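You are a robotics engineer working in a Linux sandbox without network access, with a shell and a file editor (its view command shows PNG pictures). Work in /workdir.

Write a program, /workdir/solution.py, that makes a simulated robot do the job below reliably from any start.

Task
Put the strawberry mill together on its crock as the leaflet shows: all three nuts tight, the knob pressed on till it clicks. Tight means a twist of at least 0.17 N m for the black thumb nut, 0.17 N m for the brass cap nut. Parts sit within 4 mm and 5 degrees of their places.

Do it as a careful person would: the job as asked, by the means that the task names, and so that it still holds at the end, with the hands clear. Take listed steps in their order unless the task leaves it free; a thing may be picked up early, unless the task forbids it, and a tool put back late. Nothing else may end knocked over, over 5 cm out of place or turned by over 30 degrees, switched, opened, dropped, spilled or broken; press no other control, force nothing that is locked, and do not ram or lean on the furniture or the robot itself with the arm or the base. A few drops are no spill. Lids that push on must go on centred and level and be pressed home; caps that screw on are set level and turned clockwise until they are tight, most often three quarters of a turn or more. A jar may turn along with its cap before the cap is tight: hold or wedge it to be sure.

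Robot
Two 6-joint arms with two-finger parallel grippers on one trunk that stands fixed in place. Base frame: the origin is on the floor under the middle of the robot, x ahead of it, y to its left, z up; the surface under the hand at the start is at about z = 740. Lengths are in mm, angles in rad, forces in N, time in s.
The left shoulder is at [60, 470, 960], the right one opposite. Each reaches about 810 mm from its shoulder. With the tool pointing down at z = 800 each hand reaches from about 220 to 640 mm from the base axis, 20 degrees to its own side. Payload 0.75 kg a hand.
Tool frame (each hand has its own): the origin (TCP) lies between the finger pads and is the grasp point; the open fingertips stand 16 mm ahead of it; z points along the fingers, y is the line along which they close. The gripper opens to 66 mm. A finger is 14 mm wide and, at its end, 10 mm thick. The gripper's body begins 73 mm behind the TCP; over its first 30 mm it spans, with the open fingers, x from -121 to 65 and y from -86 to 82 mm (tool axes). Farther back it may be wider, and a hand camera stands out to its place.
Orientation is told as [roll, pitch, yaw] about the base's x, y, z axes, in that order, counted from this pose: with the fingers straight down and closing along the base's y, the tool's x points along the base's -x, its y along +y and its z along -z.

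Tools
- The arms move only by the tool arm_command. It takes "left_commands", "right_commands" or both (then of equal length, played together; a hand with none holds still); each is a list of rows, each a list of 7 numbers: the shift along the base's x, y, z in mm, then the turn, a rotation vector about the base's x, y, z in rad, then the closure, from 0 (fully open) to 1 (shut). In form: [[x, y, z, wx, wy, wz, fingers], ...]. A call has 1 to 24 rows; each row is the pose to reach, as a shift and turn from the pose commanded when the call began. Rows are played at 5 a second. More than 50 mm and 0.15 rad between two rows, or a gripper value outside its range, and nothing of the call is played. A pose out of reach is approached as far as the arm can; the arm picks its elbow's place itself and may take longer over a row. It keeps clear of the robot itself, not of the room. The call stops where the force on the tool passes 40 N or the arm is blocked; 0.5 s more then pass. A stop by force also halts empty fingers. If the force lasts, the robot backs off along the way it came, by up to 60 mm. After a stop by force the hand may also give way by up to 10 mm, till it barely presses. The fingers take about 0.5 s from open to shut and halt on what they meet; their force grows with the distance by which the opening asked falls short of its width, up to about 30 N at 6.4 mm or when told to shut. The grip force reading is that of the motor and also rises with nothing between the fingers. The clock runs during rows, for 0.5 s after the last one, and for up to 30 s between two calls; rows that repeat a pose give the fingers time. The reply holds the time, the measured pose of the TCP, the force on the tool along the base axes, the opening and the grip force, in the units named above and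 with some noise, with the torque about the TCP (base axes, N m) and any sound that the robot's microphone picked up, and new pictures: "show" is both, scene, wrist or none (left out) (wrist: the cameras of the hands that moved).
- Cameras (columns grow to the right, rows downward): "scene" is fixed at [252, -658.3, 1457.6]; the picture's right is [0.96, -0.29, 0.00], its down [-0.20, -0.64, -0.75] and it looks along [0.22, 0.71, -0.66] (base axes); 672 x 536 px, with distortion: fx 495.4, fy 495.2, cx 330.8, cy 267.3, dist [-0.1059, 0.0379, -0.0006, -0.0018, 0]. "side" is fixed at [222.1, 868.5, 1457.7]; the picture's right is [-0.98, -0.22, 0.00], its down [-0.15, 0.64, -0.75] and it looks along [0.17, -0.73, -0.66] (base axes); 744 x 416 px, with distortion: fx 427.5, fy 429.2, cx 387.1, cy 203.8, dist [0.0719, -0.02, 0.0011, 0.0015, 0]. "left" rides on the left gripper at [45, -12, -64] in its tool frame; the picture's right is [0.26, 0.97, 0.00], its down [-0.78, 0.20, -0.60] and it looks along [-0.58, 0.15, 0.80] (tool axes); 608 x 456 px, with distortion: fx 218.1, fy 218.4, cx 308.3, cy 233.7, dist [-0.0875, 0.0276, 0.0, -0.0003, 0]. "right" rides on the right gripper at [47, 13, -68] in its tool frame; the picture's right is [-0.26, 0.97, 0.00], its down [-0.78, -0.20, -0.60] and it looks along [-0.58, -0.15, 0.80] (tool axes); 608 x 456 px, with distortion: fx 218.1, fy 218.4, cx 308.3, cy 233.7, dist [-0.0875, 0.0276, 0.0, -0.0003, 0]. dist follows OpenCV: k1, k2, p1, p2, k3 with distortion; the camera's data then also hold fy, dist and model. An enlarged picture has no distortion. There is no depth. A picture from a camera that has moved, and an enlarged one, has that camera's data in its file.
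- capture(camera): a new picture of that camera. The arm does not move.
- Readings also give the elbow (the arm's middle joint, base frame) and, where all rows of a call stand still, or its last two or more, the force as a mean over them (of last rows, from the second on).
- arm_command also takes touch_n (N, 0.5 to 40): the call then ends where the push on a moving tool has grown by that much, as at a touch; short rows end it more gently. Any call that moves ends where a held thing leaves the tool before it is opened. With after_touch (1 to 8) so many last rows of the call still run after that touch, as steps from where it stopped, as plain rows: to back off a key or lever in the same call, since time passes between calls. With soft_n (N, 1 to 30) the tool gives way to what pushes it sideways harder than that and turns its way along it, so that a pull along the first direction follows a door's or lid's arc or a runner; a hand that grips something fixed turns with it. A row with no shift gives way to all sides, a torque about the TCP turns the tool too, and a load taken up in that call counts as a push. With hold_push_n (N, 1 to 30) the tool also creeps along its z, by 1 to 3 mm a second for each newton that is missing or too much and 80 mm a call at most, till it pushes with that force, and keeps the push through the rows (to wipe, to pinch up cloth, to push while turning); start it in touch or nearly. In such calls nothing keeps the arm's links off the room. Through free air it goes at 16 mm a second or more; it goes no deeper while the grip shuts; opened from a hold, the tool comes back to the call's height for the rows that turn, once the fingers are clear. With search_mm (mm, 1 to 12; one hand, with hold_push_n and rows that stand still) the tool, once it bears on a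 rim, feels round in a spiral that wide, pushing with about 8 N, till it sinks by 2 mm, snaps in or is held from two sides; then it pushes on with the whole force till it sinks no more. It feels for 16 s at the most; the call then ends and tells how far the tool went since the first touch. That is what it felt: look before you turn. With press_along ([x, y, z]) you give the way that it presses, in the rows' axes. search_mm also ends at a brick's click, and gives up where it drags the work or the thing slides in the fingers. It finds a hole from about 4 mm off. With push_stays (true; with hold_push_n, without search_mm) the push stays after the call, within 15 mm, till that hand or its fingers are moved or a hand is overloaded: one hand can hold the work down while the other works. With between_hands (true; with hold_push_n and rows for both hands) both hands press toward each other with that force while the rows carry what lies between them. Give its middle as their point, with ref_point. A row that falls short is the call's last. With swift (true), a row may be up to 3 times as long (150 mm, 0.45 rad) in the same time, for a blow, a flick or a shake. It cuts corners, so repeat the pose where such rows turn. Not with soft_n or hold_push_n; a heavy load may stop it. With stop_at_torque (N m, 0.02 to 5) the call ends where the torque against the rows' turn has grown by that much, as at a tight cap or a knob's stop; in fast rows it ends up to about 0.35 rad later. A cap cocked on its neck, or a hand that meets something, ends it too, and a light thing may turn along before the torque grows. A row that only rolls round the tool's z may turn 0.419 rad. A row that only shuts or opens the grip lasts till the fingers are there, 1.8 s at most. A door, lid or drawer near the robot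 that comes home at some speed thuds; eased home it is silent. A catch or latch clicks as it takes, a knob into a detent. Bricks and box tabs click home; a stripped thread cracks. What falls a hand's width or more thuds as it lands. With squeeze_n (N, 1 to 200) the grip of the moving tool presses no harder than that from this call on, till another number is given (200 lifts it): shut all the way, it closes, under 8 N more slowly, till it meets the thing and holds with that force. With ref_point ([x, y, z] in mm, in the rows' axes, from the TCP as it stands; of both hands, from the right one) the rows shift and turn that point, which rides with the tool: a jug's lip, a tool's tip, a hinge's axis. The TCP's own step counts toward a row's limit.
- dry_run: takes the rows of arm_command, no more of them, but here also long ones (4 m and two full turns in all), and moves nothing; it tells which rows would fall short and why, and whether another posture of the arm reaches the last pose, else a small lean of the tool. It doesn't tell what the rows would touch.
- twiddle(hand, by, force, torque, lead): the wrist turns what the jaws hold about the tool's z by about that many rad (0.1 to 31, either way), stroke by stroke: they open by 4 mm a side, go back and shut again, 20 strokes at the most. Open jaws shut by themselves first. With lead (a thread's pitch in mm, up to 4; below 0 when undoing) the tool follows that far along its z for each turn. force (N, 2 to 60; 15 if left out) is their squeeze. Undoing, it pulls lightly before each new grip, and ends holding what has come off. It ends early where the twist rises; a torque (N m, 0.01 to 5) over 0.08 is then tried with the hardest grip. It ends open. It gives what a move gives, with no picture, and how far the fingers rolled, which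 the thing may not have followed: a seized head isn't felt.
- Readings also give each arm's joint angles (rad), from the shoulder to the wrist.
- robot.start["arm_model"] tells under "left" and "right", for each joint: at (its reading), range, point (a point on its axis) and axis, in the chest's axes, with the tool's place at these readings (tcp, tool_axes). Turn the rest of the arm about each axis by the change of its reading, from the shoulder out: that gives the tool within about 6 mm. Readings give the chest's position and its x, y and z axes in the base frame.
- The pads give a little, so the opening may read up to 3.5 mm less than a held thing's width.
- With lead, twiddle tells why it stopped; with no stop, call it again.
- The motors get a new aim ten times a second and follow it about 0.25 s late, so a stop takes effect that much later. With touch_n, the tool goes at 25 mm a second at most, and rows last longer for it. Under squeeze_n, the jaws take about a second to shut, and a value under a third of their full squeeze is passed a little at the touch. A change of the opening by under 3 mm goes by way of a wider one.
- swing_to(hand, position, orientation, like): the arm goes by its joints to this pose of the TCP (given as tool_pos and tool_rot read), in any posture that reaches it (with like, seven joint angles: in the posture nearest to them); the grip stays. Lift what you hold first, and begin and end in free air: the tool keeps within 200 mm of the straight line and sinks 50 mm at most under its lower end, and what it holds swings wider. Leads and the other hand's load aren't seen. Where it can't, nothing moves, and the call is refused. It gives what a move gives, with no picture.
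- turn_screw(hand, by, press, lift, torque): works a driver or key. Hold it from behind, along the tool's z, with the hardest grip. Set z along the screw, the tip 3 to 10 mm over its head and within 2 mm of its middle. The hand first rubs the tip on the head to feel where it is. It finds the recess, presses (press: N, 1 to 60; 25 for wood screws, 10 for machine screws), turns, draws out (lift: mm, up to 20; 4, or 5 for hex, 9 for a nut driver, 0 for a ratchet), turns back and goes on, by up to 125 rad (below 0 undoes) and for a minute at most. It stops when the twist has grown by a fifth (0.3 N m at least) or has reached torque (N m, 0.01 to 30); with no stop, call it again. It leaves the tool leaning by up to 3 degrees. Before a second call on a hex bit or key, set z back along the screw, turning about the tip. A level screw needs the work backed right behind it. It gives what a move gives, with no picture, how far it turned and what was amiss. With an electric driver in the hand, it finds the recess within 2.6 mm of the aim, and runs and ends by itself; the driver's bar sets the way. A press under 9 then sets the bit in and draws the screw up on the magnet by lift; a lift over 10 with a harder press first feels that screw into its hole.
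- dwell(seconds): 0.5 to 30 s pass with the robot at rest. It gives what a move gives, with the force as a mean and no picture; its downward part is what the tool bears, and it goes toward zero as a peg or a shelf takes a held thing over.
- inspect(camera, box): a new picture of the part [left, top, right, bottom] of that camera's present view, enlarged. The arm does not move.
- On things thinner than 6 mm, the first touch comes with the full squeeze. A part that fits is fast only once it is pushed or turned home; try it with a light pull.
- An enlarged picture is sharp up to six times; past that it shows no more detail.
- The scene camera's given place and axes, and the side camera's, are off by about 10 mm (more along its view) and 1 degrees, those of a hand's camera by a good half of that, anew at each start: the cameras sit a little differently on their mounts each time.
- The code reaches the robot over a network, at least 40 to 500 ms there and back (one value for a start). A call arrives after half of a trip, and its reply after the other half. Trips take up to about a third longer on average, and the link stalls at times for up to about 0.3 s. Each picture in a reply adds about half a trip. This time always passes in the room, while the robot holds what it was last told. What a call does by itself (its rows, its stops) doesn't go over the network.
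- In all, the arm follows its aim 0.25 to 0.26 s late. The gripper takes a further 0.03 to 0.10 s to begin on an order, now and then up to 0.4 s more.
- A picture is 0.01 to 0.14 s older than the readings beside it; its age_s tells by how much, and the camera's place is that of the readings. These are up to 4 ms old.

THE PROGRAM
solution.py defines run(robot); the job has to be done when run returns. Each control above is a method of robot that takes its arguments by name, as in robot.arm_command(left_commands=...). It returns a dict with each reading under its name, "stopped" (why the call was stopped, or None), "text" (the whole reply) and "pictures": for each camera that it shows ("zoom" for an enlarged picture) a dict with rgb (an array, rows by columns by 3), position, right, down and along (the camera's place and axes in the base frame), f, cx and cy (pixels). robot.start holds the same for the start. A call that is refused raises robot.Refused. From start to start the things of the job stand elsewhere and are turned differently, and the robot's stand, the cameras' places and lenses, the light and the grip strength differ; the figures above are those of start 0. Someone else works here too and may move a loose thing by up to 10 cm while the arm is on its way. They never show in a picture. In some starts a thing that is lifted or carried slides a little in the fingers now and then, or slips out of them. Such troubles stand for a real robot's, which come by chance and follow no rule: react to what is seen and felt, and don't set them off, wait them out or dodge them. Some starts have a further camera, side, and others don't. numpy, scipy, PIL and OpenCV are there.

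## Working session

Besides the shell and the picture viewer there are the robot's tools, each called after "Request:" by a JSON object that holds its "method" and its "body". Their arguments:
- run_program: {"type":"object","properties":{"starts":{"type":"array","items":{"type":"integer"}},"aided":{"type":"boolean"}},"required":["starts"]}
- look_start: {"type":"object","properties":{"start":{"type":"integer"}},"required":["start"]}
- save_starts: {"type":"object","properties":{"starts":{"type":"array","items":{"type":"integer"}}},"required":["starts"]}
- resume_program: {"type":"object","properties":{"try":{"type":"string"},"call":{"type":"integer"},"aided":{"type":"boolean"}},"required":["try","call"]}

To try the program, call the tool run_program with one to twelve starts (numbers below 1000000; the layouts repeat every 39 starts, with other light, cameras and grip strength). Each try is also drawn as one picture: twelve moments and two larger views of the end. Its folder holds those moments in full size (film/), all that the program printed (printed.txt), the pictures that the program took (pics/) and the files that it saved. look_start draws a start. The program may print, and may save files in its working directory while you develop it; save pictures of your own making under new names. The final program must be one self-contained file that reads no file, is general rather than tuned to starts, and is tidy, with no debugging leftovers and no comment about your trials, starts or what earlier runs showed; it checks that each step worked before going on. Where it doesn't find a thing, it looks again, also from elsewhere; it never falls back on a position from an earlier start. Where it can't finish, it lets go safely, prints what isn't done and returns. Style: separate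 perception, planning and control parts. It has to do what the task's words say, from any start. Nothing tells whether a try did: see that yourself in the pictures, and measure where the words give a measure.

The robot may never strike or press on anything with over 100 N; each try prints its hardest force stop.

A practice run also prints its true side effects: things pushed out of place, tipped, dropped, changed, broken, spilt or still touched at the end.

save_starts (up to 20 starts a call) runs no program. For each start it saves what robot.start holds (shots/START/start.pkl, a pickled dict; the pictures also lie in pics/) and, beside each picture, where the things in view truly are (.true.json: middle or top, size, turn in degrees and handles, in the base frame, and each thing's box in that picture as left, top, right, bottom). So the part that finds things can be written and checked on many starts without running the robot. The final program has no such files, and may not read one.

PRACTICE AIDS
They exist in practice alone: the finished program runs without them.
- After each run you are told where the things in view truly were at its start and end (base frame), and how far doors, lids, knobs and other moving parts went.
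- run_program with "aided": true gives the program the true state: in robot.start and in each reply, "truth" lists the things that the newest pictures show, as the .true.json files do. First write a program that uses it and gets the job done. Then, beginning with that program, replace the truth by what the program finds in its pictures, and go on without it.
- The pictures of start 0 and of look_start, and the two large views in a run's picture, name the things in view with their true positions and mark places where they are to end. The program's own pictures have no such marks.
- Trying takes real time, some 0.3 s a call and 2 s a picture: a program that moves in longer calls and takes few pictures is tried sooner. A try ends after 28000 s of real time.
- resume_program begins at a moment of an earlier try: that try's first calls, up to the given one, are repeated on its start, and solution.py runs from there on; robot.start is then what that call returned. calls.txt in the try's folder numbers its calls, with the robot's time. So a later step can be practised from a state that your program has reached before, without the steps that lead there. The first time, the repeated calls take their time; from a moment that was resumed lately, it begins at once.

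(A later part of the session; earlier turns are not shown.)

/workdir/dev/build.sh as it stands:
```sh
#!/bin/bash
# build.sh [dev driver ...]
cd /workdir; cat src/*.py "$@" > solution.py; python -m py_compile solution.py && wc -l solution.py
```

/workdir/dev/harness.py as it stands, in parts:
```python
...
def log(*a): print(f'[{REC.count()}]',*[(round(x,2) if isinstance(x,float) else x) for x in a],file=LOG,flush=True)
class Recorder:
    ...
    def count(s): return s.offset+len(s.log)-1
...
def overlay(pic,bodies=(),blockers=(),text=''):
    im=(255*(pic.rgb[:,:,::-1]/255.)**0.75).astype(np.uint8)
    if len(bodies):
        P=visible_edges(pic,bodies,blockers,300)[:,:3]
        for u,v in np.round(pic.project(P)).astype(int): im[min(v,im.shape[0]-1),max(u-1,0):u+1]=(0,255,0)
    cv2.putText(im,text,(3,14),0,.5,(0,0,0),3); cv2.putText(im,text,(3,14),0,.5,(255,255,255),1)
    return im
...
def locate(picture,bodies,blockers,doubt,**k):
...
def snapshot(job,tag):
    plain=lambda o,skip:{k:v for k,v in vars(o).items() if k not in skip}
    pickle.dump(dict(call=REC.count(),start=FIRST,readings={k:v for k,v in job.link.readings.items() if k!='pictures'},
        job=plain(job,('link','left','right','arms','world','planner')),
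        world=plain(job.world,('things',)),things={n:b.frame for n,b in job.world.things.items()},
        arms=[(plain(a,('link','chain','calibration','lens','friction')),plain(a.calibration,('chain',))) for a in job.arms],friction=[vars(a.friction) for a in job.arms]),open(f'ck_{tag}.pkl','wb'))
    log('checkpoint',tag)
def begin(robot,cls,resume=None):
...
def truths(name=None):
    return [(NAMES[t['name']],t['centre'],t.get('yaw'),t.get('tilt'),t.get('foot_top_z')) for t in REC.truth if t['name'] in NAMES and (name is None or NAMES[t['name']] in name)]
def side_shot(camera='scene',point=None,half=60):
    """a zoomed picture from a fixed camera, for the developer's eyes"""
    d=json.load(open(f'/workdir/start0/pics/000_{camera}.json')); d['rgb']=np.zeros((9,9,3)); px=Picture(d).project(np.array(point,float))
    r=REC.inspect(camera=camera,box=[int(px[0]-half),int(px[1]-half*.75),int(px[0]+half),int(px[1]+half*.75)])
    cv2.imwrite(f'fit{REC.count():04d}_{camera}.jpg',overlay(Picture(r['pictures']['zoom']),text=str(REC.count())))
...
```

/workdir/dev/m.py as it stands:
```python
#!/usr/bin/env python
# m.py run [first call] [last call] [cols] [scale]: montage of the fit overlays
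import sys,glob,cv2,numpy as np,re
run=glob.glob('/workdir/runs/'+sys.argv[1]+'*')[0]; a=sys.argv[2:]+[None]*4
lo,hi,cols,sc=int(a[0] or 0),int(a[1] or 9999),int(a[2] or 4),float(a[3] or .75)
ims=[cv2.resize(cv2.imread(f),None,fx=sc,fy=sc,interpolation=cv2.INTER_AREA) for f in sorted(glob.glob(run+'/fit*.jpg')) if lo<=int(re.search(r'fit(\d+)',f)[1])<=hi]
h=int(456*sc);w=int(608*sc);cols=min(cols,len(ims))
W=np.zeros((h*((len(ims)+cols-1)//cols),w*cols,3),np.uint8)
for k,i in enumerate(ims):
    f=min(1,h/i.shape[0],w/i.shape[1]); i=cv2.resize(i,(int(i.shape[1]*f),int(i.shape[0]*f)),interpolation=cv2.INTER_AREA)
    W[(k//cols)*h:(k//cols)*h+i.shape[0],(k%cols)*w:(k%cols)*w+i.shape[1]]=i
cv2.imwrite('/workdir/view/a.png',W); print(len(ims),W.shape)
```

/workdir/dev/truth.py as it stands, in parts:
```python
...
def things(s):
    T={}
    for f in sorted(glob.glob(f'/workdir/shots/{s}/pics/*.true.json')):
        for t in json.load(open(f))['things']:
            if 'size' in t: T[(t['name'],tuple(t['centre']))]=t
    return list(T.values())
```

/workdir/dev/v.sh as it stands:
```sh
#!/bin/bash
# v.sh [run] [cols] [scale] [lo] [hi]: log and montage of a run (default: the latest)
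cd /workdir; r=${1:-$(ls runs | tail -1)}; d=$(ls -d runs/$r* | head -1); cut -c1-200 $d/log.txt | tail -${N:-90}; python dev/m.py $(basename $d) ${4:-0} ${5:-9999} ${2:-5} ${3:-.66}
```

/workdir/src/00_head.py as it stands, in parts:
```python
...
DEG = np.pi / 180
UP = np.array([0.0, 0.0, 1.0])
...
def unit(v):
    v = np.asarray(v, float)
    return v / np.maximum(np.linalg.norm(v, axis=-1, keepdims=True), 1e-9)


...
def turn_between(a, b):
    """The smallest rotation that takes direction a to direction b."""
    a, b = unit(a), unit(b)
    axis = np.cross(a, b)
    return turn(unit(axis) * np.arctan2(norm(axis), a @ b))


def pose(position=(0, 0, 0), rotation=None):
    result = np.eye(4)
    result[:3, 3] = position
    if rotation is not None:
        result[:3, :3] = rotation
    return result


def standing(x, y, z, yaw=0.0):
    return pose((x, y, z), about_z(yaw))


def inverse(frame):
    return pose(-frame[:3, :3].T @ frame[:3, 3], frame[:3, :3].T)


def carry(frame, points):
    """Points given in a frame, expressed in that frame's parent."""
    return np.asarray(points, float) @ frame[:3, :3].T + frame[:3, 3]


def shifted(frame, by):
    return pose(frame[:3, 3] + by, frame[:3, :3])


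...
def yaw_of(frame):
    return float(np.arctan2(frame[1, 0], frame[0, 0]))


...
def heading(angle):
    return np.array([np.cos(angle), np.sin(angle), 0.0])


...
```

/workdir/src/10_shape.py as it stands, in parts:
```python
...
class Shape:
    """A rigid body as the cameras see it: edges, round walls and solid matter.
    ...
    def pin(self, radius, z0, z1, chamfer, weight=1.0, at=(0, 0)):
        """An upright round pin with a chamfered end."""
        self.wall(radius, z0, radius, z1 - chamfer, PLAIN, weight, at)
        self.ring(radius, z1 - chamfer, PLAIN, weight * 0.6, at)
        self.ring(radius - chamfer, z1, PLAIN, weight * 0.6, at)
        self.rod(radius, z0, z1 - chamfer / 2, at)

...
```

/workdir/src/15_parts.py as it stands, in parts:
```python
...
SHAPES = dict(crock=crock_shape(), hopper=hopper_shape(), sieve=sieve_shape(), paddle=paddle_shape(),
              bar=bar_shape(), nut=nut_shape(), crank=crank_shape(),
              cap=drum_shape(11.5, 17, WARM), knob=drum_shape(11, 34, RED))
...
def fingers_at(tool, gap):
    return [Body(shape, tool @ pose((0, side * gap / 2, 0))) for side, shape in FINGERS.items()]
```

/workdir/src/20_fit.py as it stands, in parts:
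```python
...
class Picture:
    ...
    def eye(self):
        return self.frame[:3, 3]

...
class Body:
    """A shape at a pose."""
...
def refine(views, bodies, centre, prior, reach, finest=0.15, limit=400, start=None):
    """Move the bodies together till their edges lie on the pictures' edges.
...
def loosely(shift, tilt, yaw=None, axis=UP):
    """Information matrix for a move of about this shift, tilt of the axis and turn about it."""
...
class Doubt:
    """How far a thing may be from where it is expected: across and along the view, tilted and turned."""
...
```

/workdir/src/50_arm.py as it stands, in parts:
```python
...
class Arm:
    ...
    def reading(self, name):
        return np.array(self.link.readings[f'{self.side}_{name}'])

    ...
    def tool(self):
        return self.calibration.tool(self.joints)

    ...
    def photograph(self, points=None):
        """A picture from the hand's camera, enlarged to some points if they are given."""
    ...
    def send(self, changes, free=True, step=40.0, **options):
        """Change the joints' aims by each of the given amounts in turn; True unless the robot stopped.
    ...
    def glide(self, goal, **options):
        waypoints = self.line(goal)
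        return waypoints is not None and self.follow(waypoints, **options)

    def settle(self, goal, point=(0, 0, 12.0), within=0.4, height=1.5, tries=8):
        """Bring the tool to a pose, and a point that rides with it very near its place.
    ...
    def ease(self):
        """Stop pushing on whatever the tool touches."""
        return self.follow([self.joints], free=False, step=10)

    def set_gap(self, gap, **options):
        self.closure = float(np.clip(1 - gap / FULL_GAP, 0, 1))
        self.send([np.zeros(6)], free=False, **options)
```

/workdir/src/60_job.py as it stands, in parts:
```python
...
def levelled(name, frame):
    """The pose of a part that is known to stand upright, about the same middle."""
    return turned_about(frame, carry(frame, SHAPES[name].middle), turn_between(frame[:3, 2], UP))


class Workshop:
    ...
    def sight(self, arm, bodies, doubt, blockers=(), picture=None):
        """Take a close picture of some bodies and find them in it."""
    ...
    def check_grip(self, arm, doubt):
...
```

```bash
cd /workdir; N=130 dev/v.sh 023 4 .6 | cut -c1-190
```

```text
[318] start [ 0.1  0.7  5.   0.3  0.2 -0.2] F [-6.5  5.4  5.9] T [-0.07 -0.05 -0.11] 23.7 roll -0.12 lead [ 6. 24. -6.  0.  5.  9.]
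[319] wiggle 1.5 0 [ 1.2  0.3  5.   0.2 -0.2 -0.2] F [ 0.5 -1.9 11.2] T [0.13 0.24 0.09] 23.7 roll -0.12 lead [ -8.  24.   0.  -1.   3. -10.]
[320] wiggle 0 1.5 [ 1.3  0.2  5.  -0.3 -0.5 -0.4] F [ 5.  -5.9 10.2] T [ 0.01 -0.06 -0.01] 23.7 roll -0.13 lead [-6. 25.  7.  1. 17. -2.]
[321] wiggle -1.5 0 [ 1.1  0.4  5.  -0.  -0.7 -0.3] F [ 1.9 -1.1  6.8] T [-0.07  0.   -0.08] 23.7 roll -0.12 lead [ 6. 24.  1.  3. 15.  6.]
[322] wiggle 0 -1.5 [ 1.   0.4  5.1 -0.  -0.5 -0.2] F [-4.3  4.4  5.1] T [ 0.03 -0.11 -0.04] 23.7 roll -0.12 lead [  7.  29. -13.   6.  16.  -0.]
[323] wiggle 0 0 [ 0.9  0.3  5.  -0.2 -0.3 -0.4] F [-4.9  3.1  7.1] T [-0.01 -0.06  0.05] 23.7 roll -0.13 lead [-4. 26. -9.  0. 15.  1.]
[324] [('crock', [442.0, 155.0, 795.0], 146.0, 0, [740.0, 851.0]), ('hopper', [439.0, 155.0, 831.0], 146.0, 0, [800.0, 863.0]), ('bar', [438.0, 156.0, 852.0], 146.0, 0, [849.0, 855.0]), ('nu
[325] roll [  2.3  -0.    4.9  -0.8  -0.7 -23.5] F [ 3.2 -3.   7.4] T [0.09 0.1  0.09] 23.7 roll -0.53 lead [ 2. 21.  5. -2. 13. -0.]
[326] roll [  2.7  -0.5   5.1  -1.   -1.1 -46.4] F [ 2.7 -2.1  8. ] T [0.11 0.1  0.09] 23.7 roll -0.93 lead [ 1. 21.  5. -3. 12. -5.]
[327] roll [  3.7  -1.    5.   -1.1  -1.5 -69.8] F [ 3.  -3.4  8. ] T [0.13 0.09 0.07] 23.7 roll -1.34 lead [ 2. 18.  8. -4. 11.  3.]
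[328] roll [  4.   -1.3   5.   -1.1  -1.7 -92.8] F [ 2.2 -3.9  8.2] T [0.1  0.09 0.08] 23.7 roll -1.75 lead [ 2. 19.  8. -6.  8. -2.]
[329] roll [   4.1   -1.5    5.    -0.8   -2.  -116. ] F [ 3.2 -4.5  9.2] T [0.12 0.12 0.06] 23.7 roll -2.15 lead [ 1. 19.  8. -5.  9.  1.]
[330] roll [   4.4   -1.8    4.9   -0.4   -2.2 -139.3] F [ 3.9 -3.1  9.1] T [0.16 0.15 0.07] 23.7 roll -2.56 lead [ 1. 18.  9. -6.  8.  3.]
[331] [('crock', [442.0, 155.0, 795.0], 146.0, 0, [740.0, 851.0]), ('hopper', [439.0, 155.0, 831.0], 146.0, 0, [800.0, 863.0]), ('bar', [438.0, 156.0, 852.0], 146.0, 0, [849.0, 855.0]), ('nu
[334] open [   4.9   -1.9    5.3   -0.5   -2.4 -139.4] F [-0.4 -0.5 -2.2] T [-0.04  0.07  0.05] 35.7 roll -2.57 lead [ 0. -2.  4. -1.  3.  2.]
[336] SOUND heard: thud
[336] back [  5.9  -1.5   5.8  -1.2   1.9 171.1] F [-1.2  1.8 -1.5] T [-0.13 -0.06 -0.1 ] 35.7 roll 2.85 lead [ 1.  0.  1. -1.  2.  4.]
[337] shut [  6.4  -1.5   5.9  -1.4   1.9 171.1] F [ 0.2  0.2 -1.2] T [ 0.06  0.14 -0.02] 0.1 roll 2.85 lead [1. 1. 1. 1. 5. 3.]
[338] roll [  6.8  -1.6   5.   -2.1   0.5 130.9] F [ 1.7 -2.8  8. ] T [0.17 0.21 0.11] 0.1 roll 2.15 lead [-1. 16. 10. -5.  4. -4.]
[339] roll [ 6.2 -3.1  4.8 -2.4 -0.4 90.8] F [-1.3 -1.4  8. ] T [0.09 0.23 0.19] 0.1 roll 1.45 lead [-4. 17. 10. -6.  2. -9.]
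[340] roll [ 5.4 -5.1  4.8 -2.5 -1.3 51. ] F [-2.1 -0.2  8.2] T [0.01 0.13 0.2 ] 0.1 roll 0.77 lead [ -6.  17.  11.  -2.  -0. -18.]
[341] roll [ 4.2 -6.   5.  -2.1 -1.9 10.5] F [-0.2 -1.9  9.9] T [0.21 0.16 0.14] 0.1 roll 0.07 lead [-4. 18. 10.  1. -2. -5.]
[342] roll [  2.   -7.8   4.8  -1.8  -2.2 -29.9] F [-2.8 -0.1  9.1] T [0.18 0.2  0.1 ] 0.1 roll -0.63 lead [-6. 18. 10. -1.  1. -9.]
[343] roll [ -0.4  -8.7   4.6  -1.3  -2.1 -70.3] F [-0.5 -2.3 10.9] T [0.21 0.2  0.13] 0.1 roll -1.33 lead [-4. 18.  9. -2.  0. -6.]
[344] roll [  -2.5   -7.5    4.8   -0.9   -1.8 -110.5] F [-3.6  2.1 10.1] T [0.06 0.01 0.18] 0.1 roll -2.03 lead [-1. 20.  7. -3. -1. -6.]
[345] roll [  -3.6   -5.8    4.6   -0.4   -1.  -150.7] F [-2.6  0.9  9.8] T [0.04 0.05 0.17] 0.1 roll -2.73 lead [-0. 18. 10. -2. -3. -6.]
[346] [('crock', [442.0, 155.0, 795.0], 146.0, 0, [740.0, 851.0]), ('hopper', [439.0, 155.0, 831.0], 146.0, 0, [800.0, 863.0]), ('bar', [439.0, 156.0, 852.0], 146.0, 0, [849.0, 855.0]), ('nu
[348] open [  -2.2   -6.9    4.9    0.1   -1.6 -150.8] F [-1.6  1.8 -1.8] T [-0.05 -0.16 -0.05] 36.0 roll -2.73 lead [-1. -2.  4.  4. 10. -0.]
[350] back [  0.9  -8.8   6.5  -1.7   1.7 168.9] F [ 0.4 -0.5 -0.7] T [ 0.12  0.05 -0.12] 36.0 roll 2.84 lead [ 2. -0.  6. -6.  8. 15.]
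[351] shut [  0.9  -8.7   6.5  -1.7   1.7 169. ] F [-2.4  1.4 -0.1] T [-0.06 -0.1  -0.11] 0.0 roll 2.84 lead [ 2. -0.  6. -5.  8. 13.]
[352] roll [  0.8  -8.2   5.   -1.9   0.2 128.8] F [-5.5  2.6  6.4] T [0.02 0.   0.11] 0.0 roll 2.14 lead [-0. 14. 10. -6.  1. -3.]
[353] roll [-0.5 -9.1  4.6 -1.8 -0.4 88.3] F [-4.6  3.5  8. ] T [ 0.08 -0.01  0.08] 0.0 roll 1.43 lead [ -2.  15.  13. -11.  -6.   2.]
[354] roll [-4.8 -8.6  4.1 -1.  -0.3 48.2] F [-9.5  6.5  9.9] T [-0.02 -0.05  0.22] 0.0 roll 0.73 lead [ -4.  16.  10.  -8. -17.  -7.]
[355] roll [-6.  -7.9 -1.9 -0.7  0.1  7.9] F [-0.6 -0.7  2. ] T [0.08 0.   0.09] 0.0 roll 0.03 lead [-0.  3. 10. -3.  0. -4.]
[356] roll [ -5.   -4.9  -2.9  -0.5   0.3 -32. ] F [-6.2  6.5  8.2] T [ 0.04 -0.11  0.11] 0.0 roll -0.66 lead [  4.  15.  10.   8.  -5. -13.]
[357] roll [ -3.7  -0.6  -3.   -0.6   1.1 -71.8] F [-3.9  6.   8.5] T [-0.01 -0.15  0.15] 0.0 roll -1.36 lead [  8.  16.  12.   4. -10.  -7.]
[358] roll [  -0.9    5.1   -2.8   -0.9    2.  -111.4] F [-2.4  5.  13.5] T [-0.03 -0.04  0.17] 0.0 roll -2.06 lead [12. 18. 10.  8. -5. -7.]
[359] roll [   4.1    9.6   -2.9   -0.9    2.7 -151.2] F [-2.7  3.9  7.1] T [ 0.06 -0.03  0.13] 0.0 roll -2.76 lead [11. 17. 10. 11.  7. -6.]
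[360] [('crock', [442.0, 155.0, 795.0], 145.0, 0, [740.0, 851.0]), ('hopper', [444.0, 153.0, 831.0], 145.0, 0, [800.0, 863.0]), ('bar', [443.0, 153.0, 852.0], 145.0, 0, [849.0, 855.0]), ('nu
[362] open [   7.7   12.    -2.2   -0.5    2.6 -150.9] F [-1.3  2.6 -1.7] T [ 0.05  0.07 -0.01] 36.0 roll -2.76 lead [ 6. -1.  4.  7.  4. -2.]
[364] back [ 10.    3.4  -0.   -0.2  -1.9 170. ] F [ 1.3 -3.6 -0.8] T [-0.11  0.03 -0.12] 35.6 roll 2.85 lead [-11.  -4.  14.  -6.  13.   6.]
[365] shut [ 12.5   7.4  -0.8  -0.2  -1.9 170.7] F [ 4.  -3.9  0.3] T [ 0.13  0.1  -0.05] 0.2 roll 2.85 lead [-0. -3. 11. -6. 16.  6.]
[366] roll [ 12.    7.   -7.    0.6  -1.8 130.1] F [-5.8  3.9  0.4] T [ 0.01 -0.01  0.12] 0.2 roll 2.14 lead [ 0.  3.  9. -8.  9.  6.]
[367] roll [16.7 10.2 -7.3  0.7 -1.5 90.1] F [-6.7  7.8  8.6] T [ 0.05 -0.18  0.14] 0.2 roll 1.42 lead [13. 13. 17. -3. -6.  7.]
[368] roll [18.4 10.2 -7.5  0.9 -0.7 50.5] F [-6.4  5.5 12.3] T [-0.08 -0.06  0.26] 0.2 roll 0.72 lead [  6.  10.  22.  -7. -14.  -6.]
[369] roll [17.8 10.  -7.4  1.   0.4 10.9] F [-7.   5.8 12.4] T [0.08 0.23 0.2 ] 0.2 roll 0.03 lead [ -0.  11.  21.   0. -20. -16.]
[370] roll [ 16.9  12.   -7.1   1.    1.7 -28.8] F [-7.2  5.8 14.9] T [ 0.09 -0.09  0.25] 0.2 roll -0.66 lead [  1.  14.  17.   5. -20. -13.]
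[371] roll [ 15.6  17.3  -7.    0.7   3.6 -68.3] F [-12.9  10.7  12.5] T [-0.12 -0.11  0.26] 0.2 roll -1.35 lead [  4.  17.  11.  13. -21. -19.]
[372] roll [  17.5   23.1   -6.8   -0.2    5.4 -107.7] F [-6.9  8.5 12.4] T [0.   0.03 0.15] 0.2 roll -2.03 lead [  7.  17.  11.  15. -11. -18.]
[373] roll [  21.5   27.9   -8.4   -2.     6.8 -147. ] F [-4.9  7.1  6.8] T [-0.13 -0.09  0.15] 0.2 roll -2.73 lead [ 11.  13.  11.  11.   2. -10.]
[374] [('crock', [459.0, 153.0, 795.0], 128.0, 0, [740.0, 851.0]), ('hopper', [461.0, 152.0, 831.0], 128.0, 0, [800.0, 863.0]), ('bar', [462.0, 151.0, 852.0], 128.0, 0, [849.0, 855.0]), ('nu
[376] open [  25.7   32.7   -6.7   -1.3    7.2 -146.7] F [-6.7  8.7  1. ] T [-0.05 -0.11 -0.15] 35.5 roll -2.73 lead [ 9. -1.  8. 13. -4. -3.]
[378] back [ 31.1  26.7  -6.    2.7  -6.6 172.2] F [ 1.6 -1.8  0.2] T [-0.02 -0.13 -0.13] 35.6 roll 2.84 lead [-3. -9. 18. -6. 13. 15.]
[379] shut [ 30.7  26.6  -6.    2.8  -6.6 172.5] F [ 2.1 -1.9  0. ] T [ 0.   -0.05 -0.15] 0.0 roll 2.85 lead [-3. -8. 17. -8. 12. 10.]
[380] roll [ 29.8  25.3 -13.4   4.5  -4.1 132.3] F [-5.9  3.7  1.3] T [0.08 0.04 0.16] 0.0 roll 2.13 lead [  2.   0.  10. -12.   6.   5.]
[381] roll [ 29.1  23.7 -20.4   5.3  -1.7  92. ] F [-6.6  4.5  2. ] T [ 0.05 -0.05  0.1 ] 0.0 roll 1.43 lead [ 0. -3. 17. -9. -5.  4.]
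[382] roll [ 28.8  22.3 -27.7   5.5   1.1  51.8] F [-7.2  4.6  1. ] T [-0.06 -0.05  0.09] 0.0 roll 0.72 lead [  1.  -8.  23.  -7. -12.  -0.]
[383] roll [ 28.7  21.6 -35.1   4.9   3.8  11.8] F [-6.8  5.2  0.3] T [-0.02 -0.07  0.1 ] 0.0 roll 0.02 lead [ -0.  -9.  25.   0. -15.  -8.]
[384] roll [ 29.1  25.8 -39.9   4.1   6.8 -27.8] F [-9.8  9.1  6. ] T [-0.12 -0.28  0.13] 0.0 roll -0.67 lead [  4.  -3.  24.  14. -25. -15.]
[385] roll [ 35.7  35.9 -39.3   2.2   9.5 -66.2] F [-5.5  9.3 13.7] T [-0.3  -0.08  0.25] 0.0 roll -1.35 lead [ 21.   9.  24.  21. -24. -22.]
[386] roll [  44.    44.4  -40.3   -0.8   11.3 -104.6] F [-6.4  9.5  9.4] T [-0.28 -0.24  0.26] 0.0 roll -2.04 lead [ 22.   9.  20.  18.  -3. -17.]
[387] roll [  53.    53.5  -41.4   -4.3   12.3 -143.1] F [-5.5  8.3  6.8] T [-0.27 -0.16  0.21] 0.0 roll -2.74 lead [ 24.  14.  14.  16.   8. -13.]
[388] [('crock', [480.0, 144.0, 795.0], 118.0, 0, [740.0, 851.0]), ('hopper', [481.0, 142.0, 831.0], 118.0, 0, [800.0, 863.0]), ('bar', [480.0, 140.0, 852.0], 118.0, 0, [849.0, 855.0]), ('nu
[390] open [  60.6   59.4  -39.2   -3.3   12.3 -142.7] F [-8.2  9.7  3.8] T [-0.14 -0.2  -0.05] 35.3 roll -2.74 lead [14. -1. 10. 14.  4. -2.]
[392] back [ 65.4  53.5 -41.3   7.4 -11.8 176. ] F [ 2.9 -2.2 -1.4] T [ 0.12  0.04 -0.13] 36.2 roll 2.84 lead [ -3. -14.  19.  -9.  11.  13.]
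[393] shut [ 65.7  54.9 -41.2   7.4 -12.3 176.2] F [-1.4  0.8 -1.9] T [-0.12 -0.07 -0.08] 0.1 roll 2.85 lead [ -3. -15.  19.  -3.   9.   8.]
[394] roll [ 65.6  52.1 -48.3   9.6  -7.3 136.3] F [-7.3  4.9  1.6] T [ 0.01 -0.09  0.06] 0.1 roll 2.14 lead [ -0.  -3.  18. -10.   1.  -1.]
[395] roll [ 65.7  48.7 -56.1  10.3  -2.3  96.4] F [-7.3  3.8  1.3] T [-0.02 -0.19  0.08] 0.1 roll 1.44 lead [  1.  -9.  27. -14.  -8.   2.]
[396] roll [ 65.9  45.3 -63.6   9.7   2.3  56.7] F [-5.8  4.   1.7] T [0.06 0.11 0.13] 0.1 roll 0.73 lead [  0. -12.  34. -10. -18.  -4.]
[397] roll [ 66.   43.7 -71.1   8.2   6.6  16.9] F [-9.   5.   1.4] T [-0.01 -0.14  0.09] 0.1 roll 0.03 lead [ -0. -14.  35.   0. -24.  -8.]
[398] roll [ 71.1  51.4 -74.9   6.2  10.1 -21.4] F [-10.2  10.7   8.2] T [-0.58 -0.49  0.25] 0.1 roll -0.65 lead [ 16.  -5.  34.  19. -28. -26.]
[399] roll [ 81.1  61.5 -77.1   2.8  12.8 -58.9] F [-2.7  7.9  7.1] T [-0.54 -0.28  0.51] 0.1 roll -1.32 lead [ 26.  -1.  35.  21. -16. -29.]
[400] roll [ 96.7  70.5 -75.8  -0.9  13.1 -95.7] F [1.  5.1 8.1] T [-0.72  0.03  0.67] 0.1 roll -1.99 lead [ 30.  10.  34.  17.   7. -36.]
[401] roll [ 102.7   69.7  -79.    -5.4   13.3 -134.4] F [-1.9  3.1  4.9] T [-0.1   0.33  0.47] 0.1 roll -2.68 lead [  5.   5.  24.   3.  11. -22.]
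[402] [('crock', [491.0, 122.0, 795.0], 118.0, 0, [740.0, 851.0]), ('hopper', [491.0, 121.0, 831.0], 118.0, 0, [800.0, 863.0]), ('bar', [491.0, 120.0, 852.0], 119.0, 0, [849.0, 855.0]), ('nu
[404] open [ 109.9   68.6  -77.    -4.2   12.4 -134.4] F [-7.8  5.2  1.7] T [-0.04 -0.08 -0.06] 36.2 roll -2.67 lead [ 1. -4. 19.  8.  9. -4.]
[406] back [ 116.5   64.5  -80.5   -9.2   11.8 -177.7] F [ 3.2 -1.  -1.7] T [-0.1  -0.1  -0.09] 35.7 roll 2.85 lead [  1. -19.  25.  -9.  11.   8.]
[407] shut [ 117.6   64.9  -80.5   -8.6   11.8 -177.3] F [ 7.7 -3.7 -1.8] T [ 0.    0.12 -0.05] 0.1 roll 2.86 lead [  2. -18.  24.  -6.  16.   0.]
[408] roll [118.   61.  -88.9  10.4  -6.5 141.7] F [-9.8  4.6  2.1] T [-0.04 -0.11  0.11] 0.1 roll 2.15 lead [ -1.  -6.  25. -13.   0.  -1.]
[409] roll [129.3  76.4 -95.2  10.6  -1.5 105. ] F [-1.5  8.1  3.8] T [-0.52  0.1   0.54] 0.1 roll 1.46 lead [ 45. -10.  41. -10. -18. -12.]
[410] roll [ 134.    78.2 -102.9    9.7    3.1   66.1] F [-7.2  4.2  2.2] T [-0.17  0.01  0.29] 0.1 roll 0.76 lead [ 12. -20.  53.  -8. -30.  -7.]
[411] roll [ 138.8   80.5 -105.1    8.2    7.    27.2] F [-8.1  5.   9. ] T [0.1  0.03 0.23] 0.1 roll 0.07 lead [  8. -15.  64.   4. -53. -18.]
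[412] roll [ 143.4   79.8 -104.5    5.6   10.2  -11.9] F [-2.7  1.6 12.7] T [0.16 0.21 0.16] 0.1 roll -0.61 lead [ -0.  -7.  61.  13. -47. -23.]
[413] roll [ 151.1   80.1 -104.2    1.9   12.1  -49.7] F [-3.9  3.3  9.3] T [-0.23  0.42  0.6 ] 0.1 roll -1.28 lead [  5.  -5.  57.  11. -27. -40.]
[414] roll [ 157.5   80.9 -104.3   -1.9   13.3  -88.7] F [-10.2   6.5  10.7] T [0.   0.02 0.18] 0.1 roll -1.96 lead [  2.   3.  42.  17. -13. -23.]
[415] roll [ 162.4   84.5 -104.7   -6.5   14.2 -127.7] F [-12.7   6.7  10.3] T [ 0.05 -0.18  0.05] 0.1 roll -2.65 lead [  6.   9.  29.  14.  -8. -17.]
[416] [('crock', [494.0, 97.0, 795.0], 107.0, 0, [740.0, 851.0]), ('hopper', [494.0, 98.0, 831.0], 108.0, 0, [800.0, 863.0]), ('bar', [493.0, 97.0, 852.0], 108.0, 0, [849.0, 855.0]), ('nut',
[418] open [ 172.6   84.  -100.7   -5.1   13.1 -127.6] F [-5.4  3.4  5.1] T [-0.08 -0.07 -0.14] 35.6 roll -2.65 lead [  3. -11.  41.   7.  -4.  -4.]
[420] back [ 179.8   75.4 -103.9  -10.1   11.9 -172.4] F [ 6.  -3.3 -0.1] T [ 0.04 -0.13 -0.17] 35.5 roll 2.85 lead [ -8. -24.  39.  -9.   9.   1.]
[421] shut [ 179.6   75.7 -103.8  -10.2   12.  -172.4] F [ 3.4 -0.7 -0.6] T [-0.12 -0.11 -0.12] 0.0 roll 2.85 lead [ -8. -23.  39.  -9.   8.   2.]
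[422] roll [ 183.7   72.3 -105.4   11.6   -6.6  147. ] F [-1.   0.9 10.1] T [0.22 0.23 0.13] 0.0 roll 2.16 lead [  2.  -1.  46.  -9. -17. -10.]
[423] roll [ 185.3   66.8 -116.6   11.6   -0.7  107.4] F [-1.3  0.8  0.4] T [0.11 0.09 0.06] 0.0 roll 1.46 lead [ -0. -29.  66. -18. -28.  -7.]
[424] roll [ 190.3   69.  -117.3   10.9    4.1   68.8] F [-19.1   9.5  14.7] T [-0.03 -0.1   0.11] 0.0 roll 0.77 lead [ 10. -28. 100.  -4. -78. -15.]
[425] roll [ 197.8   70.6 -117.4    8.9    8.1   30.1] F [-4.1  2.6 11.5] T [0.02 0.28 0.14] 0.0 roll 0.08 lead [  7. -42. 130.   6. -88. -21.]
[426] roll [ 201.4   73.1 -117.1    6.2   12.3   -8.5] F [-5.6  3.3 14.7] T [0.2  0.23 0.22] 0.0 roll -0.6 lead [   3.  -46.  136.   15. -100.  -23.]
[427] roll [ 206.8   67.1 -112.5    2.5   13.1  -43.2] F [-28.4  11.1   8.5] T [-0.09 -0.13  0.13] 0.0 roll -1.2 lead [  -9.   -2.   71.   13.  -27. -106.]
[428] [('crock', [494.0, 97.0, 795.0], 107.0, 0, [740.0, 851.0]), ('hopper', [494.0, 98.0, 831.0], 108.0, 0, [800.0, 863.0]), ('bar', [493.0, 97.0, 852.0], 108.0, 0, [849.0, 855.0]), ('nut',
11 (819, 1456, 3)
```

View /workdir/view/a.png

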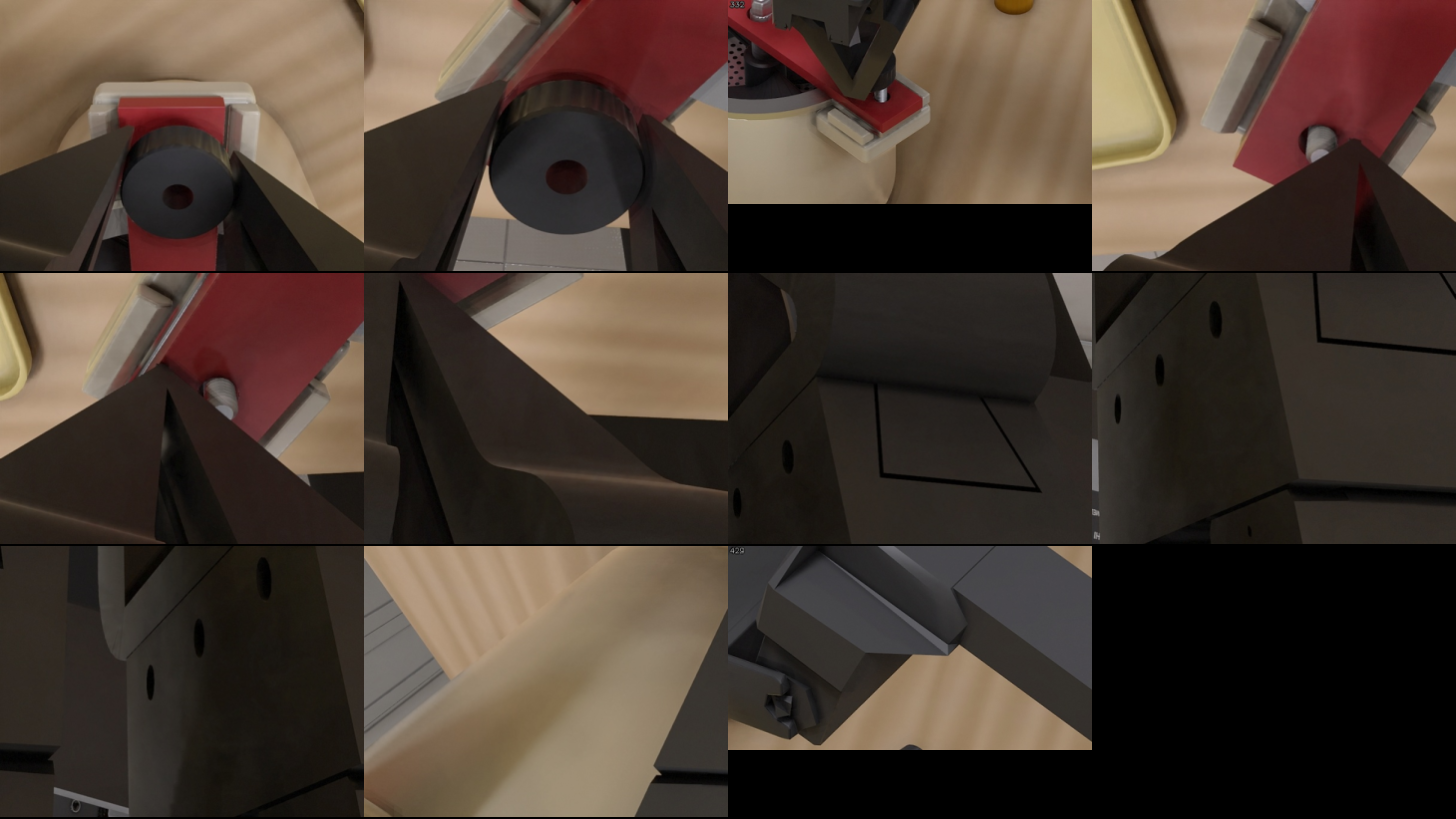

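```bash
cd /workdir; cat > dev/e9.py <<'E'
def stud_shape():
    s=Shape(0.25); s.pin(2.9,0,8.2,0.9); return s
SHAPES['stud']=stud_shape()
def main(robot):
    job=begin(robot,Workshop,('022_start0','nut_above')); W=job.world; A=job.left; goal=levelled('nut',job.goal)
    def state(s):
        F=A.tool@A.grip
        log(s,(F[:3,3]-goal[:3,3]).round(1),'tilt',(A.tool[:2,2]/DEG).round(1),'F',A.reading('contact_force'),'T',A.reading('ft_torque'),A.gap,'roll',A.joints[5],'lead',(A.friction.lead*1000).round(0))
    def look():
        p=A.photograph(goal[:3,3]+np.array([[25,25,25],[-25,-25,-5],[25,-25,0],[-25,25,0]])); cv2.imwrite(f'fit{REC.count():04d}_x.jpg',overlay(p)); log([(t[0],t[1],t[2],t[4]) for t in truths(['nut','hopper'])])
    def roll_to(q,**k):
        change=np.zeros(6); change[5]=q-A.joints[5]-A.friction.lead[5]; return A.send([change],free=False,**k)
    log('goal',goal[:3,3]); A.glide(shifted(A.tool,33*UP),step=15); views=[]; stud=Body(SHAPES['stud'],goal)
    for q in(-2.6,-1.3,0,1.3,2.6):
        roll_to(q); state('view'); nut=Body(SHAPES['nut'],A.tool@A.grip)
        p=A.photograph(goal[:3,3]+np.array([[14,14,12],[-14,-14,-5],[14,-14,0],[-14,14,0]])); K=fingers_at(A.tool,A.gap)+[nut]
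        f=locate(p,[stud],K,Doubt(5,2,.3*DEG)); views.append((p,K)); s=f.move@goal
        ray=unit(carry(s,(0,0,7))-p.eye); log('at nominal height',(p.eye+ray*(860.6+1-p.eye[2])/ray[2])[:2])
        f=locate(p,[W.things['bar']],K,Doubt(5,3,.3*DEG,1*DEG)); log('by bar',(f.move@goal)[:3,3])
    for pair in((0,2),(1,3),(2,4),(0,3),(1,4),(0,1,2,3,4)):
        f=refine([views[k] for k in pair],[stud],carry(goal,(0,0,5)),loosely(5,.1*DEG),3,.08); log(pair,f.score,(f.move@goal)[:3,3])
    goal=levelled('nut',f.move@goal); job.goal=goal; job.check_grip(A,Doubt(3,2,2*DEG,2*DEG))
    def over(h,off=(0,0,0)):
        F=A.tool@A.grip; return standing(*(goal[:3,3]+off+h*UP),yaw_of(F))@inverse(A.grip)
    snapshot(job,'aimed')
    for off in[(0,0,0)]+[1.6*heading(a*60*DEG) for a in range(6)]:
        A.glide(over(12,off),step=10); A.settle(over(11,off),A.grip[:3,3],0.3); state('above')
        for h in(7,4,2,0):
            A.glide(over(h,off),step=8,free=False); state(f'down {h}')
        if (A.tool@A.grip)[2,3]-goal[2,3]<6.6: break
    else: return
    look(); snapshot(job,'on'); 
    for k in range(7):
        tight=False
        while A.joints[5]>-2.7:
            roll_to(max(A.joints[5]-0.7,-2.8)); state('roll')
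            if A.friction.lead[5]<-0.03: tight=True; break
        look()
        if tight: break
        hold=A.tool; A.set_gap(36); roll_to(2.8); state('back')
        G=pose(hold[:3,3]-(0,0,0.7),turn_between(A.tool[:3,2],-UP)@A.tool[:3,:3]); G[:2,3]=goal[:2,3]; A.settle(G,within=.6,height=1); state('settled')
        A.set_gap(0); state('shut')
        if A.gap<20: break
    side_shot('side',goal[:3,3],30)
E
dev/build.sh dev/harness.py dev/help.py dev/e9.py
```

```text
1780 solution.py
```

Request:
{"method": "resume_program", "body": {"try": "022_start0", "call": 314, "aided": true}}

```text
start 0: the program ran to its end; ended at 615 s after 45 calls; force stops 0; side effects: none; picture: runs/024_start0/film.png
truly, at the start (base frame, mm): stoneware crock middle [507.0, 45.0, 795.0], turned 165.0 degrees; mill hopper middle [552.0, 467.0, 775.0], turned -95.0 degrees; sieve disc middle [369.0, 451.0, 754.0], turned 96.0 degrees; mill paddle middle [322.0, 53.0, 773.0], turned -3.0 degrees; red bridge bar middle [434.0, -213.0, 759.0], turned -1.0 degrees; mill crank middle [425.0, -318.0, 757.0], turned -93.0 degrees; black thumb nut middle [344.0, -103.0, 747.0], turned -62.0 degrees; black thumb nut middle [404.0, -167.0, 751.0], turned 153.0 degrees; brass cap nut middle [337.0, -21.0, 748.0], turned 6.0 degrees; red crank knob middle [462.0, -93.0, 757.0], turned -96.0 degrees; yellow hopper tray middle [459.0, 405.0, 749.0], turned -84.0 degrees; yellow crank tray middle [433.0, -263.0, 748.0], turned -91.0 degrees
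truly, at the end (base frame, mm): stoneware crock middle [441.0, 171.0, 795.0], turned 128.0 degrees; mill hopper middle [441.0, 173.0, 831.0], turned 128.0 degrees; sieve disc middle [441.0, 173.0, 813.0], turned 52.0 degrees; mill paddle middle [441.0, 173.0, 839.0], turned 2.0 degrees; red bridge bar middle [441.0, 173.0, 852.0], turned 128.0 degrees; mill crank middle [425.0, -318.0, 757.0], turned -93.0 degrees; black thumb nut middle [388.0, 241.0, 867.0], turned 137.0 degrees; black thumb nut middle [404.0, -167.0, 751.0], turned 153.0 degrees; brass cap nut middle [337.0, -21.0, 748.0], turned 6.0 degrees; red crank knob middle [462.0, -93.0, 757.0], turned -96.0 degrees; yellow hopper tray middle [459.0, 405.0, 749.0], turned -84.0 degrees; yellow crank tray middle [433.0, -263.0, 748.0], turned -91.0 degrees; mill leaflet middle [779.0, 7.0, 873.0], turned -91.0 degrees
```

```bash
cd /workdir; N=150 dev/v.sh 024 5 .5 | cut -c1-170
```

```text
[314] goal [363.41 201.43 856.32]
[316] view [-0.7  0.2 49.8] tilt [-0.1 -0.4] F [ 2.9 -2.9 -3.3] T [0.1  0.05 0.05] 23.7 roll -2.59 lead [-2. -4. -7.  3. 11. -7.]
[317] locate stud 0.62 183 [ 2.4 -0.9  2.  -0.  -0.   0. ] 0.08
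[317] at nominal height [364.21 200.3 ]
[317] locate bar 0.67 169 [-0.4 -0.7 -1.9 -0.  -0.  -0.3] 0.09
[317] by bar [363.25 201.04 854.41]
[318] view [ 0.1  0.2 51.8] tilt [-0.2 -0. ] F [-2.2  3.1 -3.8] T [-0.05 -0.14 -0.13] 23.7 roll -1.31 lead [-4. -5.  1.  7. -0.  5.]
[319] locate stud 0.62 183 [ 1.3 -0.   0.9  0.  -0.  -0. ] 0.06
[319] at nominal height [364.48 200.26]
[319] locate bar 0.65 231 [-0.2 -1.1 -2.  -0.2  0.  -0.4] 0.08
[319] by bar [363.57 200.82 854.21]
[320] view [ 0.4 -1.  53.1] tilt [-0.5 -0.5] F [ 0.2 -1.2 -1.4] T [ 0.13  0.1  -0.14] 23.7 roll -0.01 lead [-4. -6.  8. -0. -4. 10.]
[321] locate stud 0.65 176 [-0.5 -0.   2.3  0.   0.   0. ] 0.07
[321] at nominal height [364.39 200.56]
[321] locate bar 0.7 155 [ 0.5 -0.2 -1.7  0.   0.  -0.1] 0.09
[321] by bar [363.97 201.25 854.66]
[322] view [ 0.5 -0.9 53.5] tilt [-0.6 -1. ] F [ 2.  -2.6 -0.8] T [ 0.03  0.1  -0.06] 23.7 roll 1.29 lead [-1. -6.  9. -9. -0. 14.]
[323] locate stud 0.63 183 [-0.2 -2.   1.5 -0.   0.   0. ] 0.07
[323] at nominal height [364.11 200.39]
[323] locate bar 0.65 205 [ 0.4  0.5 -2.5  0.1 -0.1  0.2] 0.08
[323] by bar [363.58 201.67 853.78]
[324] view [ 1.  -1.3 51.9] tilt [ 0.1 -1.3] F [ 6.5 -5.6  0. ] T [ 0.05  0.09 -0.11] 23.7 roll 2.59 lead [-2. -5.  2. -5. 21. 12.]
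[325] locate stud 0.61 183 [ 1.3 -2.1  1.9 -0.  -0.  -0. ] 0.06
[325] at nominal height [363.89 200.6 ]
[325] locate bar 0.62 156 [ 0.  -1.1  0.3  0.1 -0.1 -0.4] 0.07
[325] by bar [363.78 200.85 856.63]
[325] (0, 2) 0.42 [364.61 200.39 854.1 ]
[325] (1, 3) 0.35 [364.47 200.45 854.73]
[325] (2, 4) 0.4 [364.1  200.64 855.17]
[325] (0, 3) 0.5 [364.08 200.32 854.74]
[325] (1, 4) 0.39 [364.36 200.04 854.62]
[325] (0, 1, 2, 3, 4) 0.35 [364.43 200.39 854.59]
[326] locate nut 0.55 282 [ 0.7 -2.3  0.2 -0.3 -0.4  0. ] 0.1
[326] grip 23.7 [ 1.41  0.34 18.13] [0.07 0.14 0.2 ]
[326] checkpoint aimed
[332] above [-0.1  0.1 10.1] tilt [0.2 0.4] F [-1.6  2.9 -1.9] T [-0.07 -0.04 -0.04] 23.7 roll 2.61 lead [-1.  0. -1. -1.  2.  4.]
[333] down 7 [0.5 0.2 7.5] tilt [-0.   0.1] F [ 1. -2.  3.] T [0.08 0.04 0.07] 23.7 roll 2.6 lead [-3. 13.  7.  2. -1. -1.]
[334] down 4 [0.4 0.  5.2] tilt [-0.  0.] F [ 3.2 -2.1  6.1] T [ 0.03  0.1  -0.04] 23.7 roll 2.6 lead [ 5. 15.  8.  0. -3.  4.]
[335] down 2 [0.5 0.  5. ] tilt [ 0.  -0.1] F [-0.2  1.7 10.6] T [ 0.14  0.25 -0.03] 23.7 roll 2.6 lead [ 6. 18.  9. -1. -6.  1.]
[336] down 0 [0.6 0.  4.9] tilt [ 0.  -0.1] F [ 0.2  0.7 13.8] T [ 0.13  0.32 -0.03] 23.7 roll 2.6 lead [  6.  21.  12.  -3. -12.   7.]
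[337] [('hopper', [439.0, 156.0, 831.0], 146.0, [800.0, 863.0]), ('nut', [368.0, 204.0, 868.0], 108.0, [861.0, 875.0]), ('nut', [404.0, -167.0, 751.0], 153.0, [744.0, 758
[337] checkpoint on
[338] roll [0.6 0.1 4.9] tilt [ 0.4 -0.1] F [-4.2  3.4 12. ] T [0.11 0.22 0.16] 23.7 roll 1.91 lead [  3.  20.  13.   1.  -4. -11.]
[339] roll [1.  0.3 4.7] tilt [ 0.8 -0.3] F [-0.3  0.9 10.9] T [0.16 0.28 0.16] 23.7 roll 1.22 lead [  3.  20.  11.   3.   4. -11.]
[340] roll [1.2 0.  4.7] tilt [ 1.  -0.6] F [ 2.9 -2.4 10.6] T [0.05 0.06 0.11] 23.7 roll 0.53 lead [  1.  22.   9.   1.  11. -11.]
[341] roll [ 1.4 -0.   4.5] tilt [ 0.9 -0.6] F [ 1.8 -2.   9.7] T [-0.08  0.3   0.16] 23.7 roll -0.15 lead [ -1.  21.  10.   1.  10. -19.]
[342] roll [ 1.4 -0.5  4.2] tilt [ 0.8 -0.7] F [ 0.2 -1.1  9.9] T [-0.01  0.27  0.17] 23.7 roll -0.84 lead [ -1.  21.   8.  -3.  11. -15.]
[343] roll [ 1.2 -0.8  4.1] tilt [ 0.5 -0.6] F [ 0.1 -0.5 11.3] T [0.08 0.14 0.08] 23.7 roll -1.53 lead [-2. 21.  8. -3.  7. -5.]
[344] roll [ 1.  -0.7  3.9] tilt [ 0.4 -0.3] F [-4.1  3.4  8.7] T [-0.06 -0.17  0.12] 23.7 roll -2.22 lead [-2. 20.  8. -2.  3. -8.]
[345] roll [ 0.6 -0.3  3.7] tilt [ 0.3 -0.2] F [-3.8  3.5  9.4] T [-0.09 -0.1   0.05] 23.7 roll -2.8 lead [ 0. 21.  7. -3.  1. -5.]
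[346] [('hopper', [440.0, 156.0, 831.0], 146.0, [800.0, 863.0]), ('nut', [369.0, 204.0, 867.0], 160.0, [860.0, 874.0]), ('nut', [404.0, -167.0, 751.0], 153.0, [744.0, 758
[349] back [-4.8 -4.6 -2.6] tilt [-0.3 -0.1] F [-6.5  1.6  0.6] T [-0.15 -0.14 -0.17] 35.6 roll 2.79 lead [-13.   6.   6.  -7.  10.   7.]
[357] settled [ 0.2 -2.8  3.1] tilt [ 0.  -0.2] F [-4.2  0.6 -2. ] T [-0.07 -0.07 -0.04] 35.5 roll 2.79 lead [ 0. -0. -0. -7.  5.  5.]
[358] shut [ 2.7 -1.1  3.4] tilt [0.6 0.3] F [-0.5  0.3 -0.4] T [ 0.08  0.12 -0.07] 0.0 roll 2.8 lead [ 1. -0.  2.  7.  5. -2.]
14 (684, 1520, 3)
```

View /workdir/view/a.png

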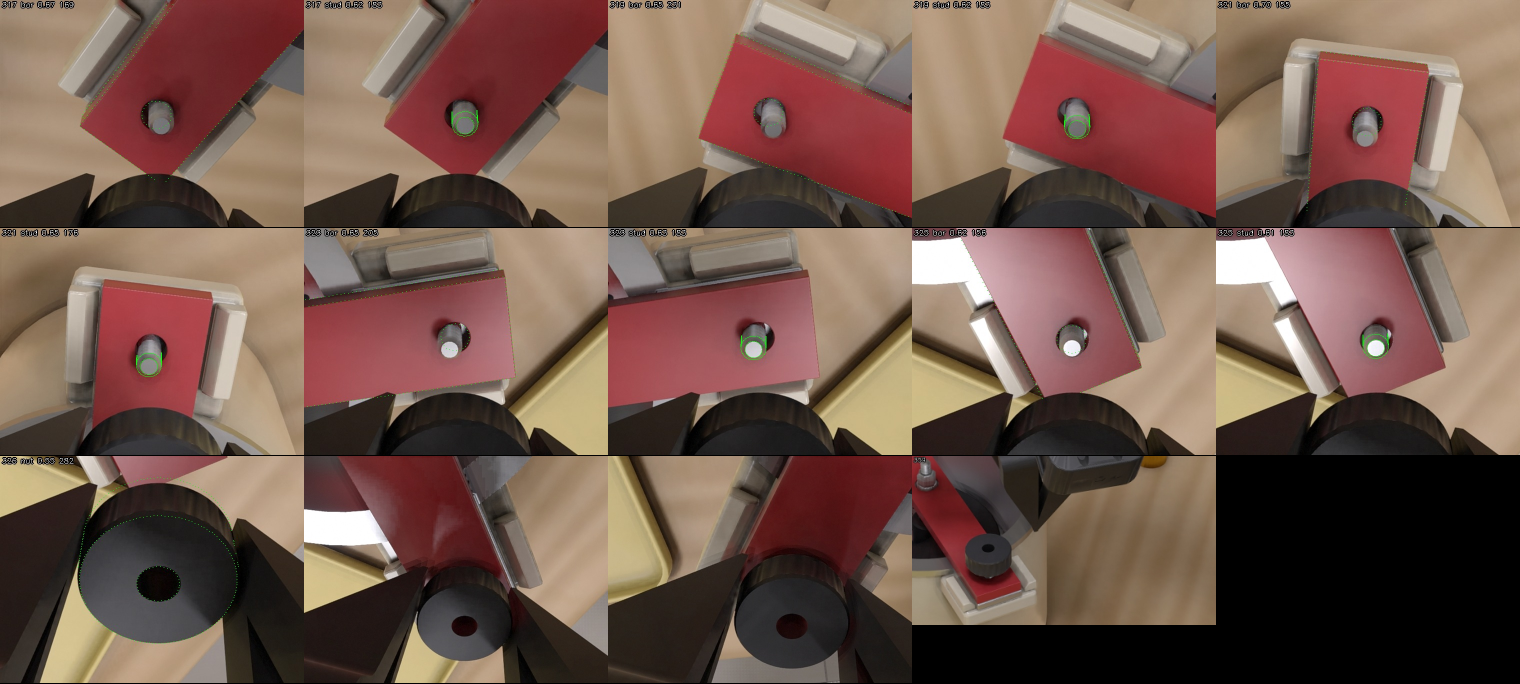

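```bash
cd /workdir; cat > dev/e10.py <<'E'
def stud_shape():
    s=Shape(0.25); s.pin(2.9,0,8.2,0.9); return s
SHAPES['stud']=stud_shape()
def main(robot):
    job=begin(robot,Workshop,('024_start0','on')); W=job.world; A=job.left; goal=job.goal
    def state(s):
        F=carry(A.tool,(0,0,16))
        log(s,(F-goal[:3,3]).round(1),'tilt',(A.tool[:2,2]/DEG).round(1),'F',A.reading('contact_force').round(0),'Tz',A.reading('ft_torque')[2],A.gap,'roll',A.joints[5],'lead',(A.friction.lead*1000).round(0))
    def roll_to(q,**k):
        change=np.zeros(6); change[5]=q-A.joints[5]-A.friction.lead[5]; return A.send([change],free=False,**k)
    def look(nut):
        fit=job.sight(A,[Body(SHAPES['nut'],nut)],Doubt(5,3,1*DEG)); nut=levelled('nut',fit.move@nut)
        log('nut',(nut[:3,3]-goal[:3,3]).round(1),[(t[0],t[1],t[2],t[4][0]) for t in truths(['nut','crock']) if t[4][1]>800]); return nut,fit.score
    nut=A.tool@A.grip; A.held=None
    for k in range(7):
        tight=False; snapshot(job,f'stroke{k}')
        while A.joints[5]>-2.7:
            roll_to(max(A.joints[5]-(5.6 if k<1 else 0.7),-2.8)); state('roll')
            if A.friction.lead[5]<-0.028: tight=True; break
        if tight:
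            look(nut)
            for j in range(5): roll_to(A.joints[5]+A.friction.lead[5]-0.03); state('more')
        A.ease(); A.set_gap(40); state('open'); nut,score=look(nut)
        if tight or score<.3: break
        def over(h):
            R=turn_between(A.tool[:3,2],-UP)@A.tool[:3,:3]; return pose(nut[:3,3]+(h+16)*UP,R)
        A.glide(over(9)); roll_to(2.8); state('back'); nut,score=look(nut)
        if score<.3: break
        A.settle(over(6.5),within=.6,height=1.5); state('settled')
        A.set_gap(0); state('shut')
        if A.gap<20: break
    snapshot(job,'tight'); side_shot('side',goal[:3,3],30)
E
dev/build.sh dev/harness.py dev/help.py dev/e10.py
```

```text
1768 solution.py
```

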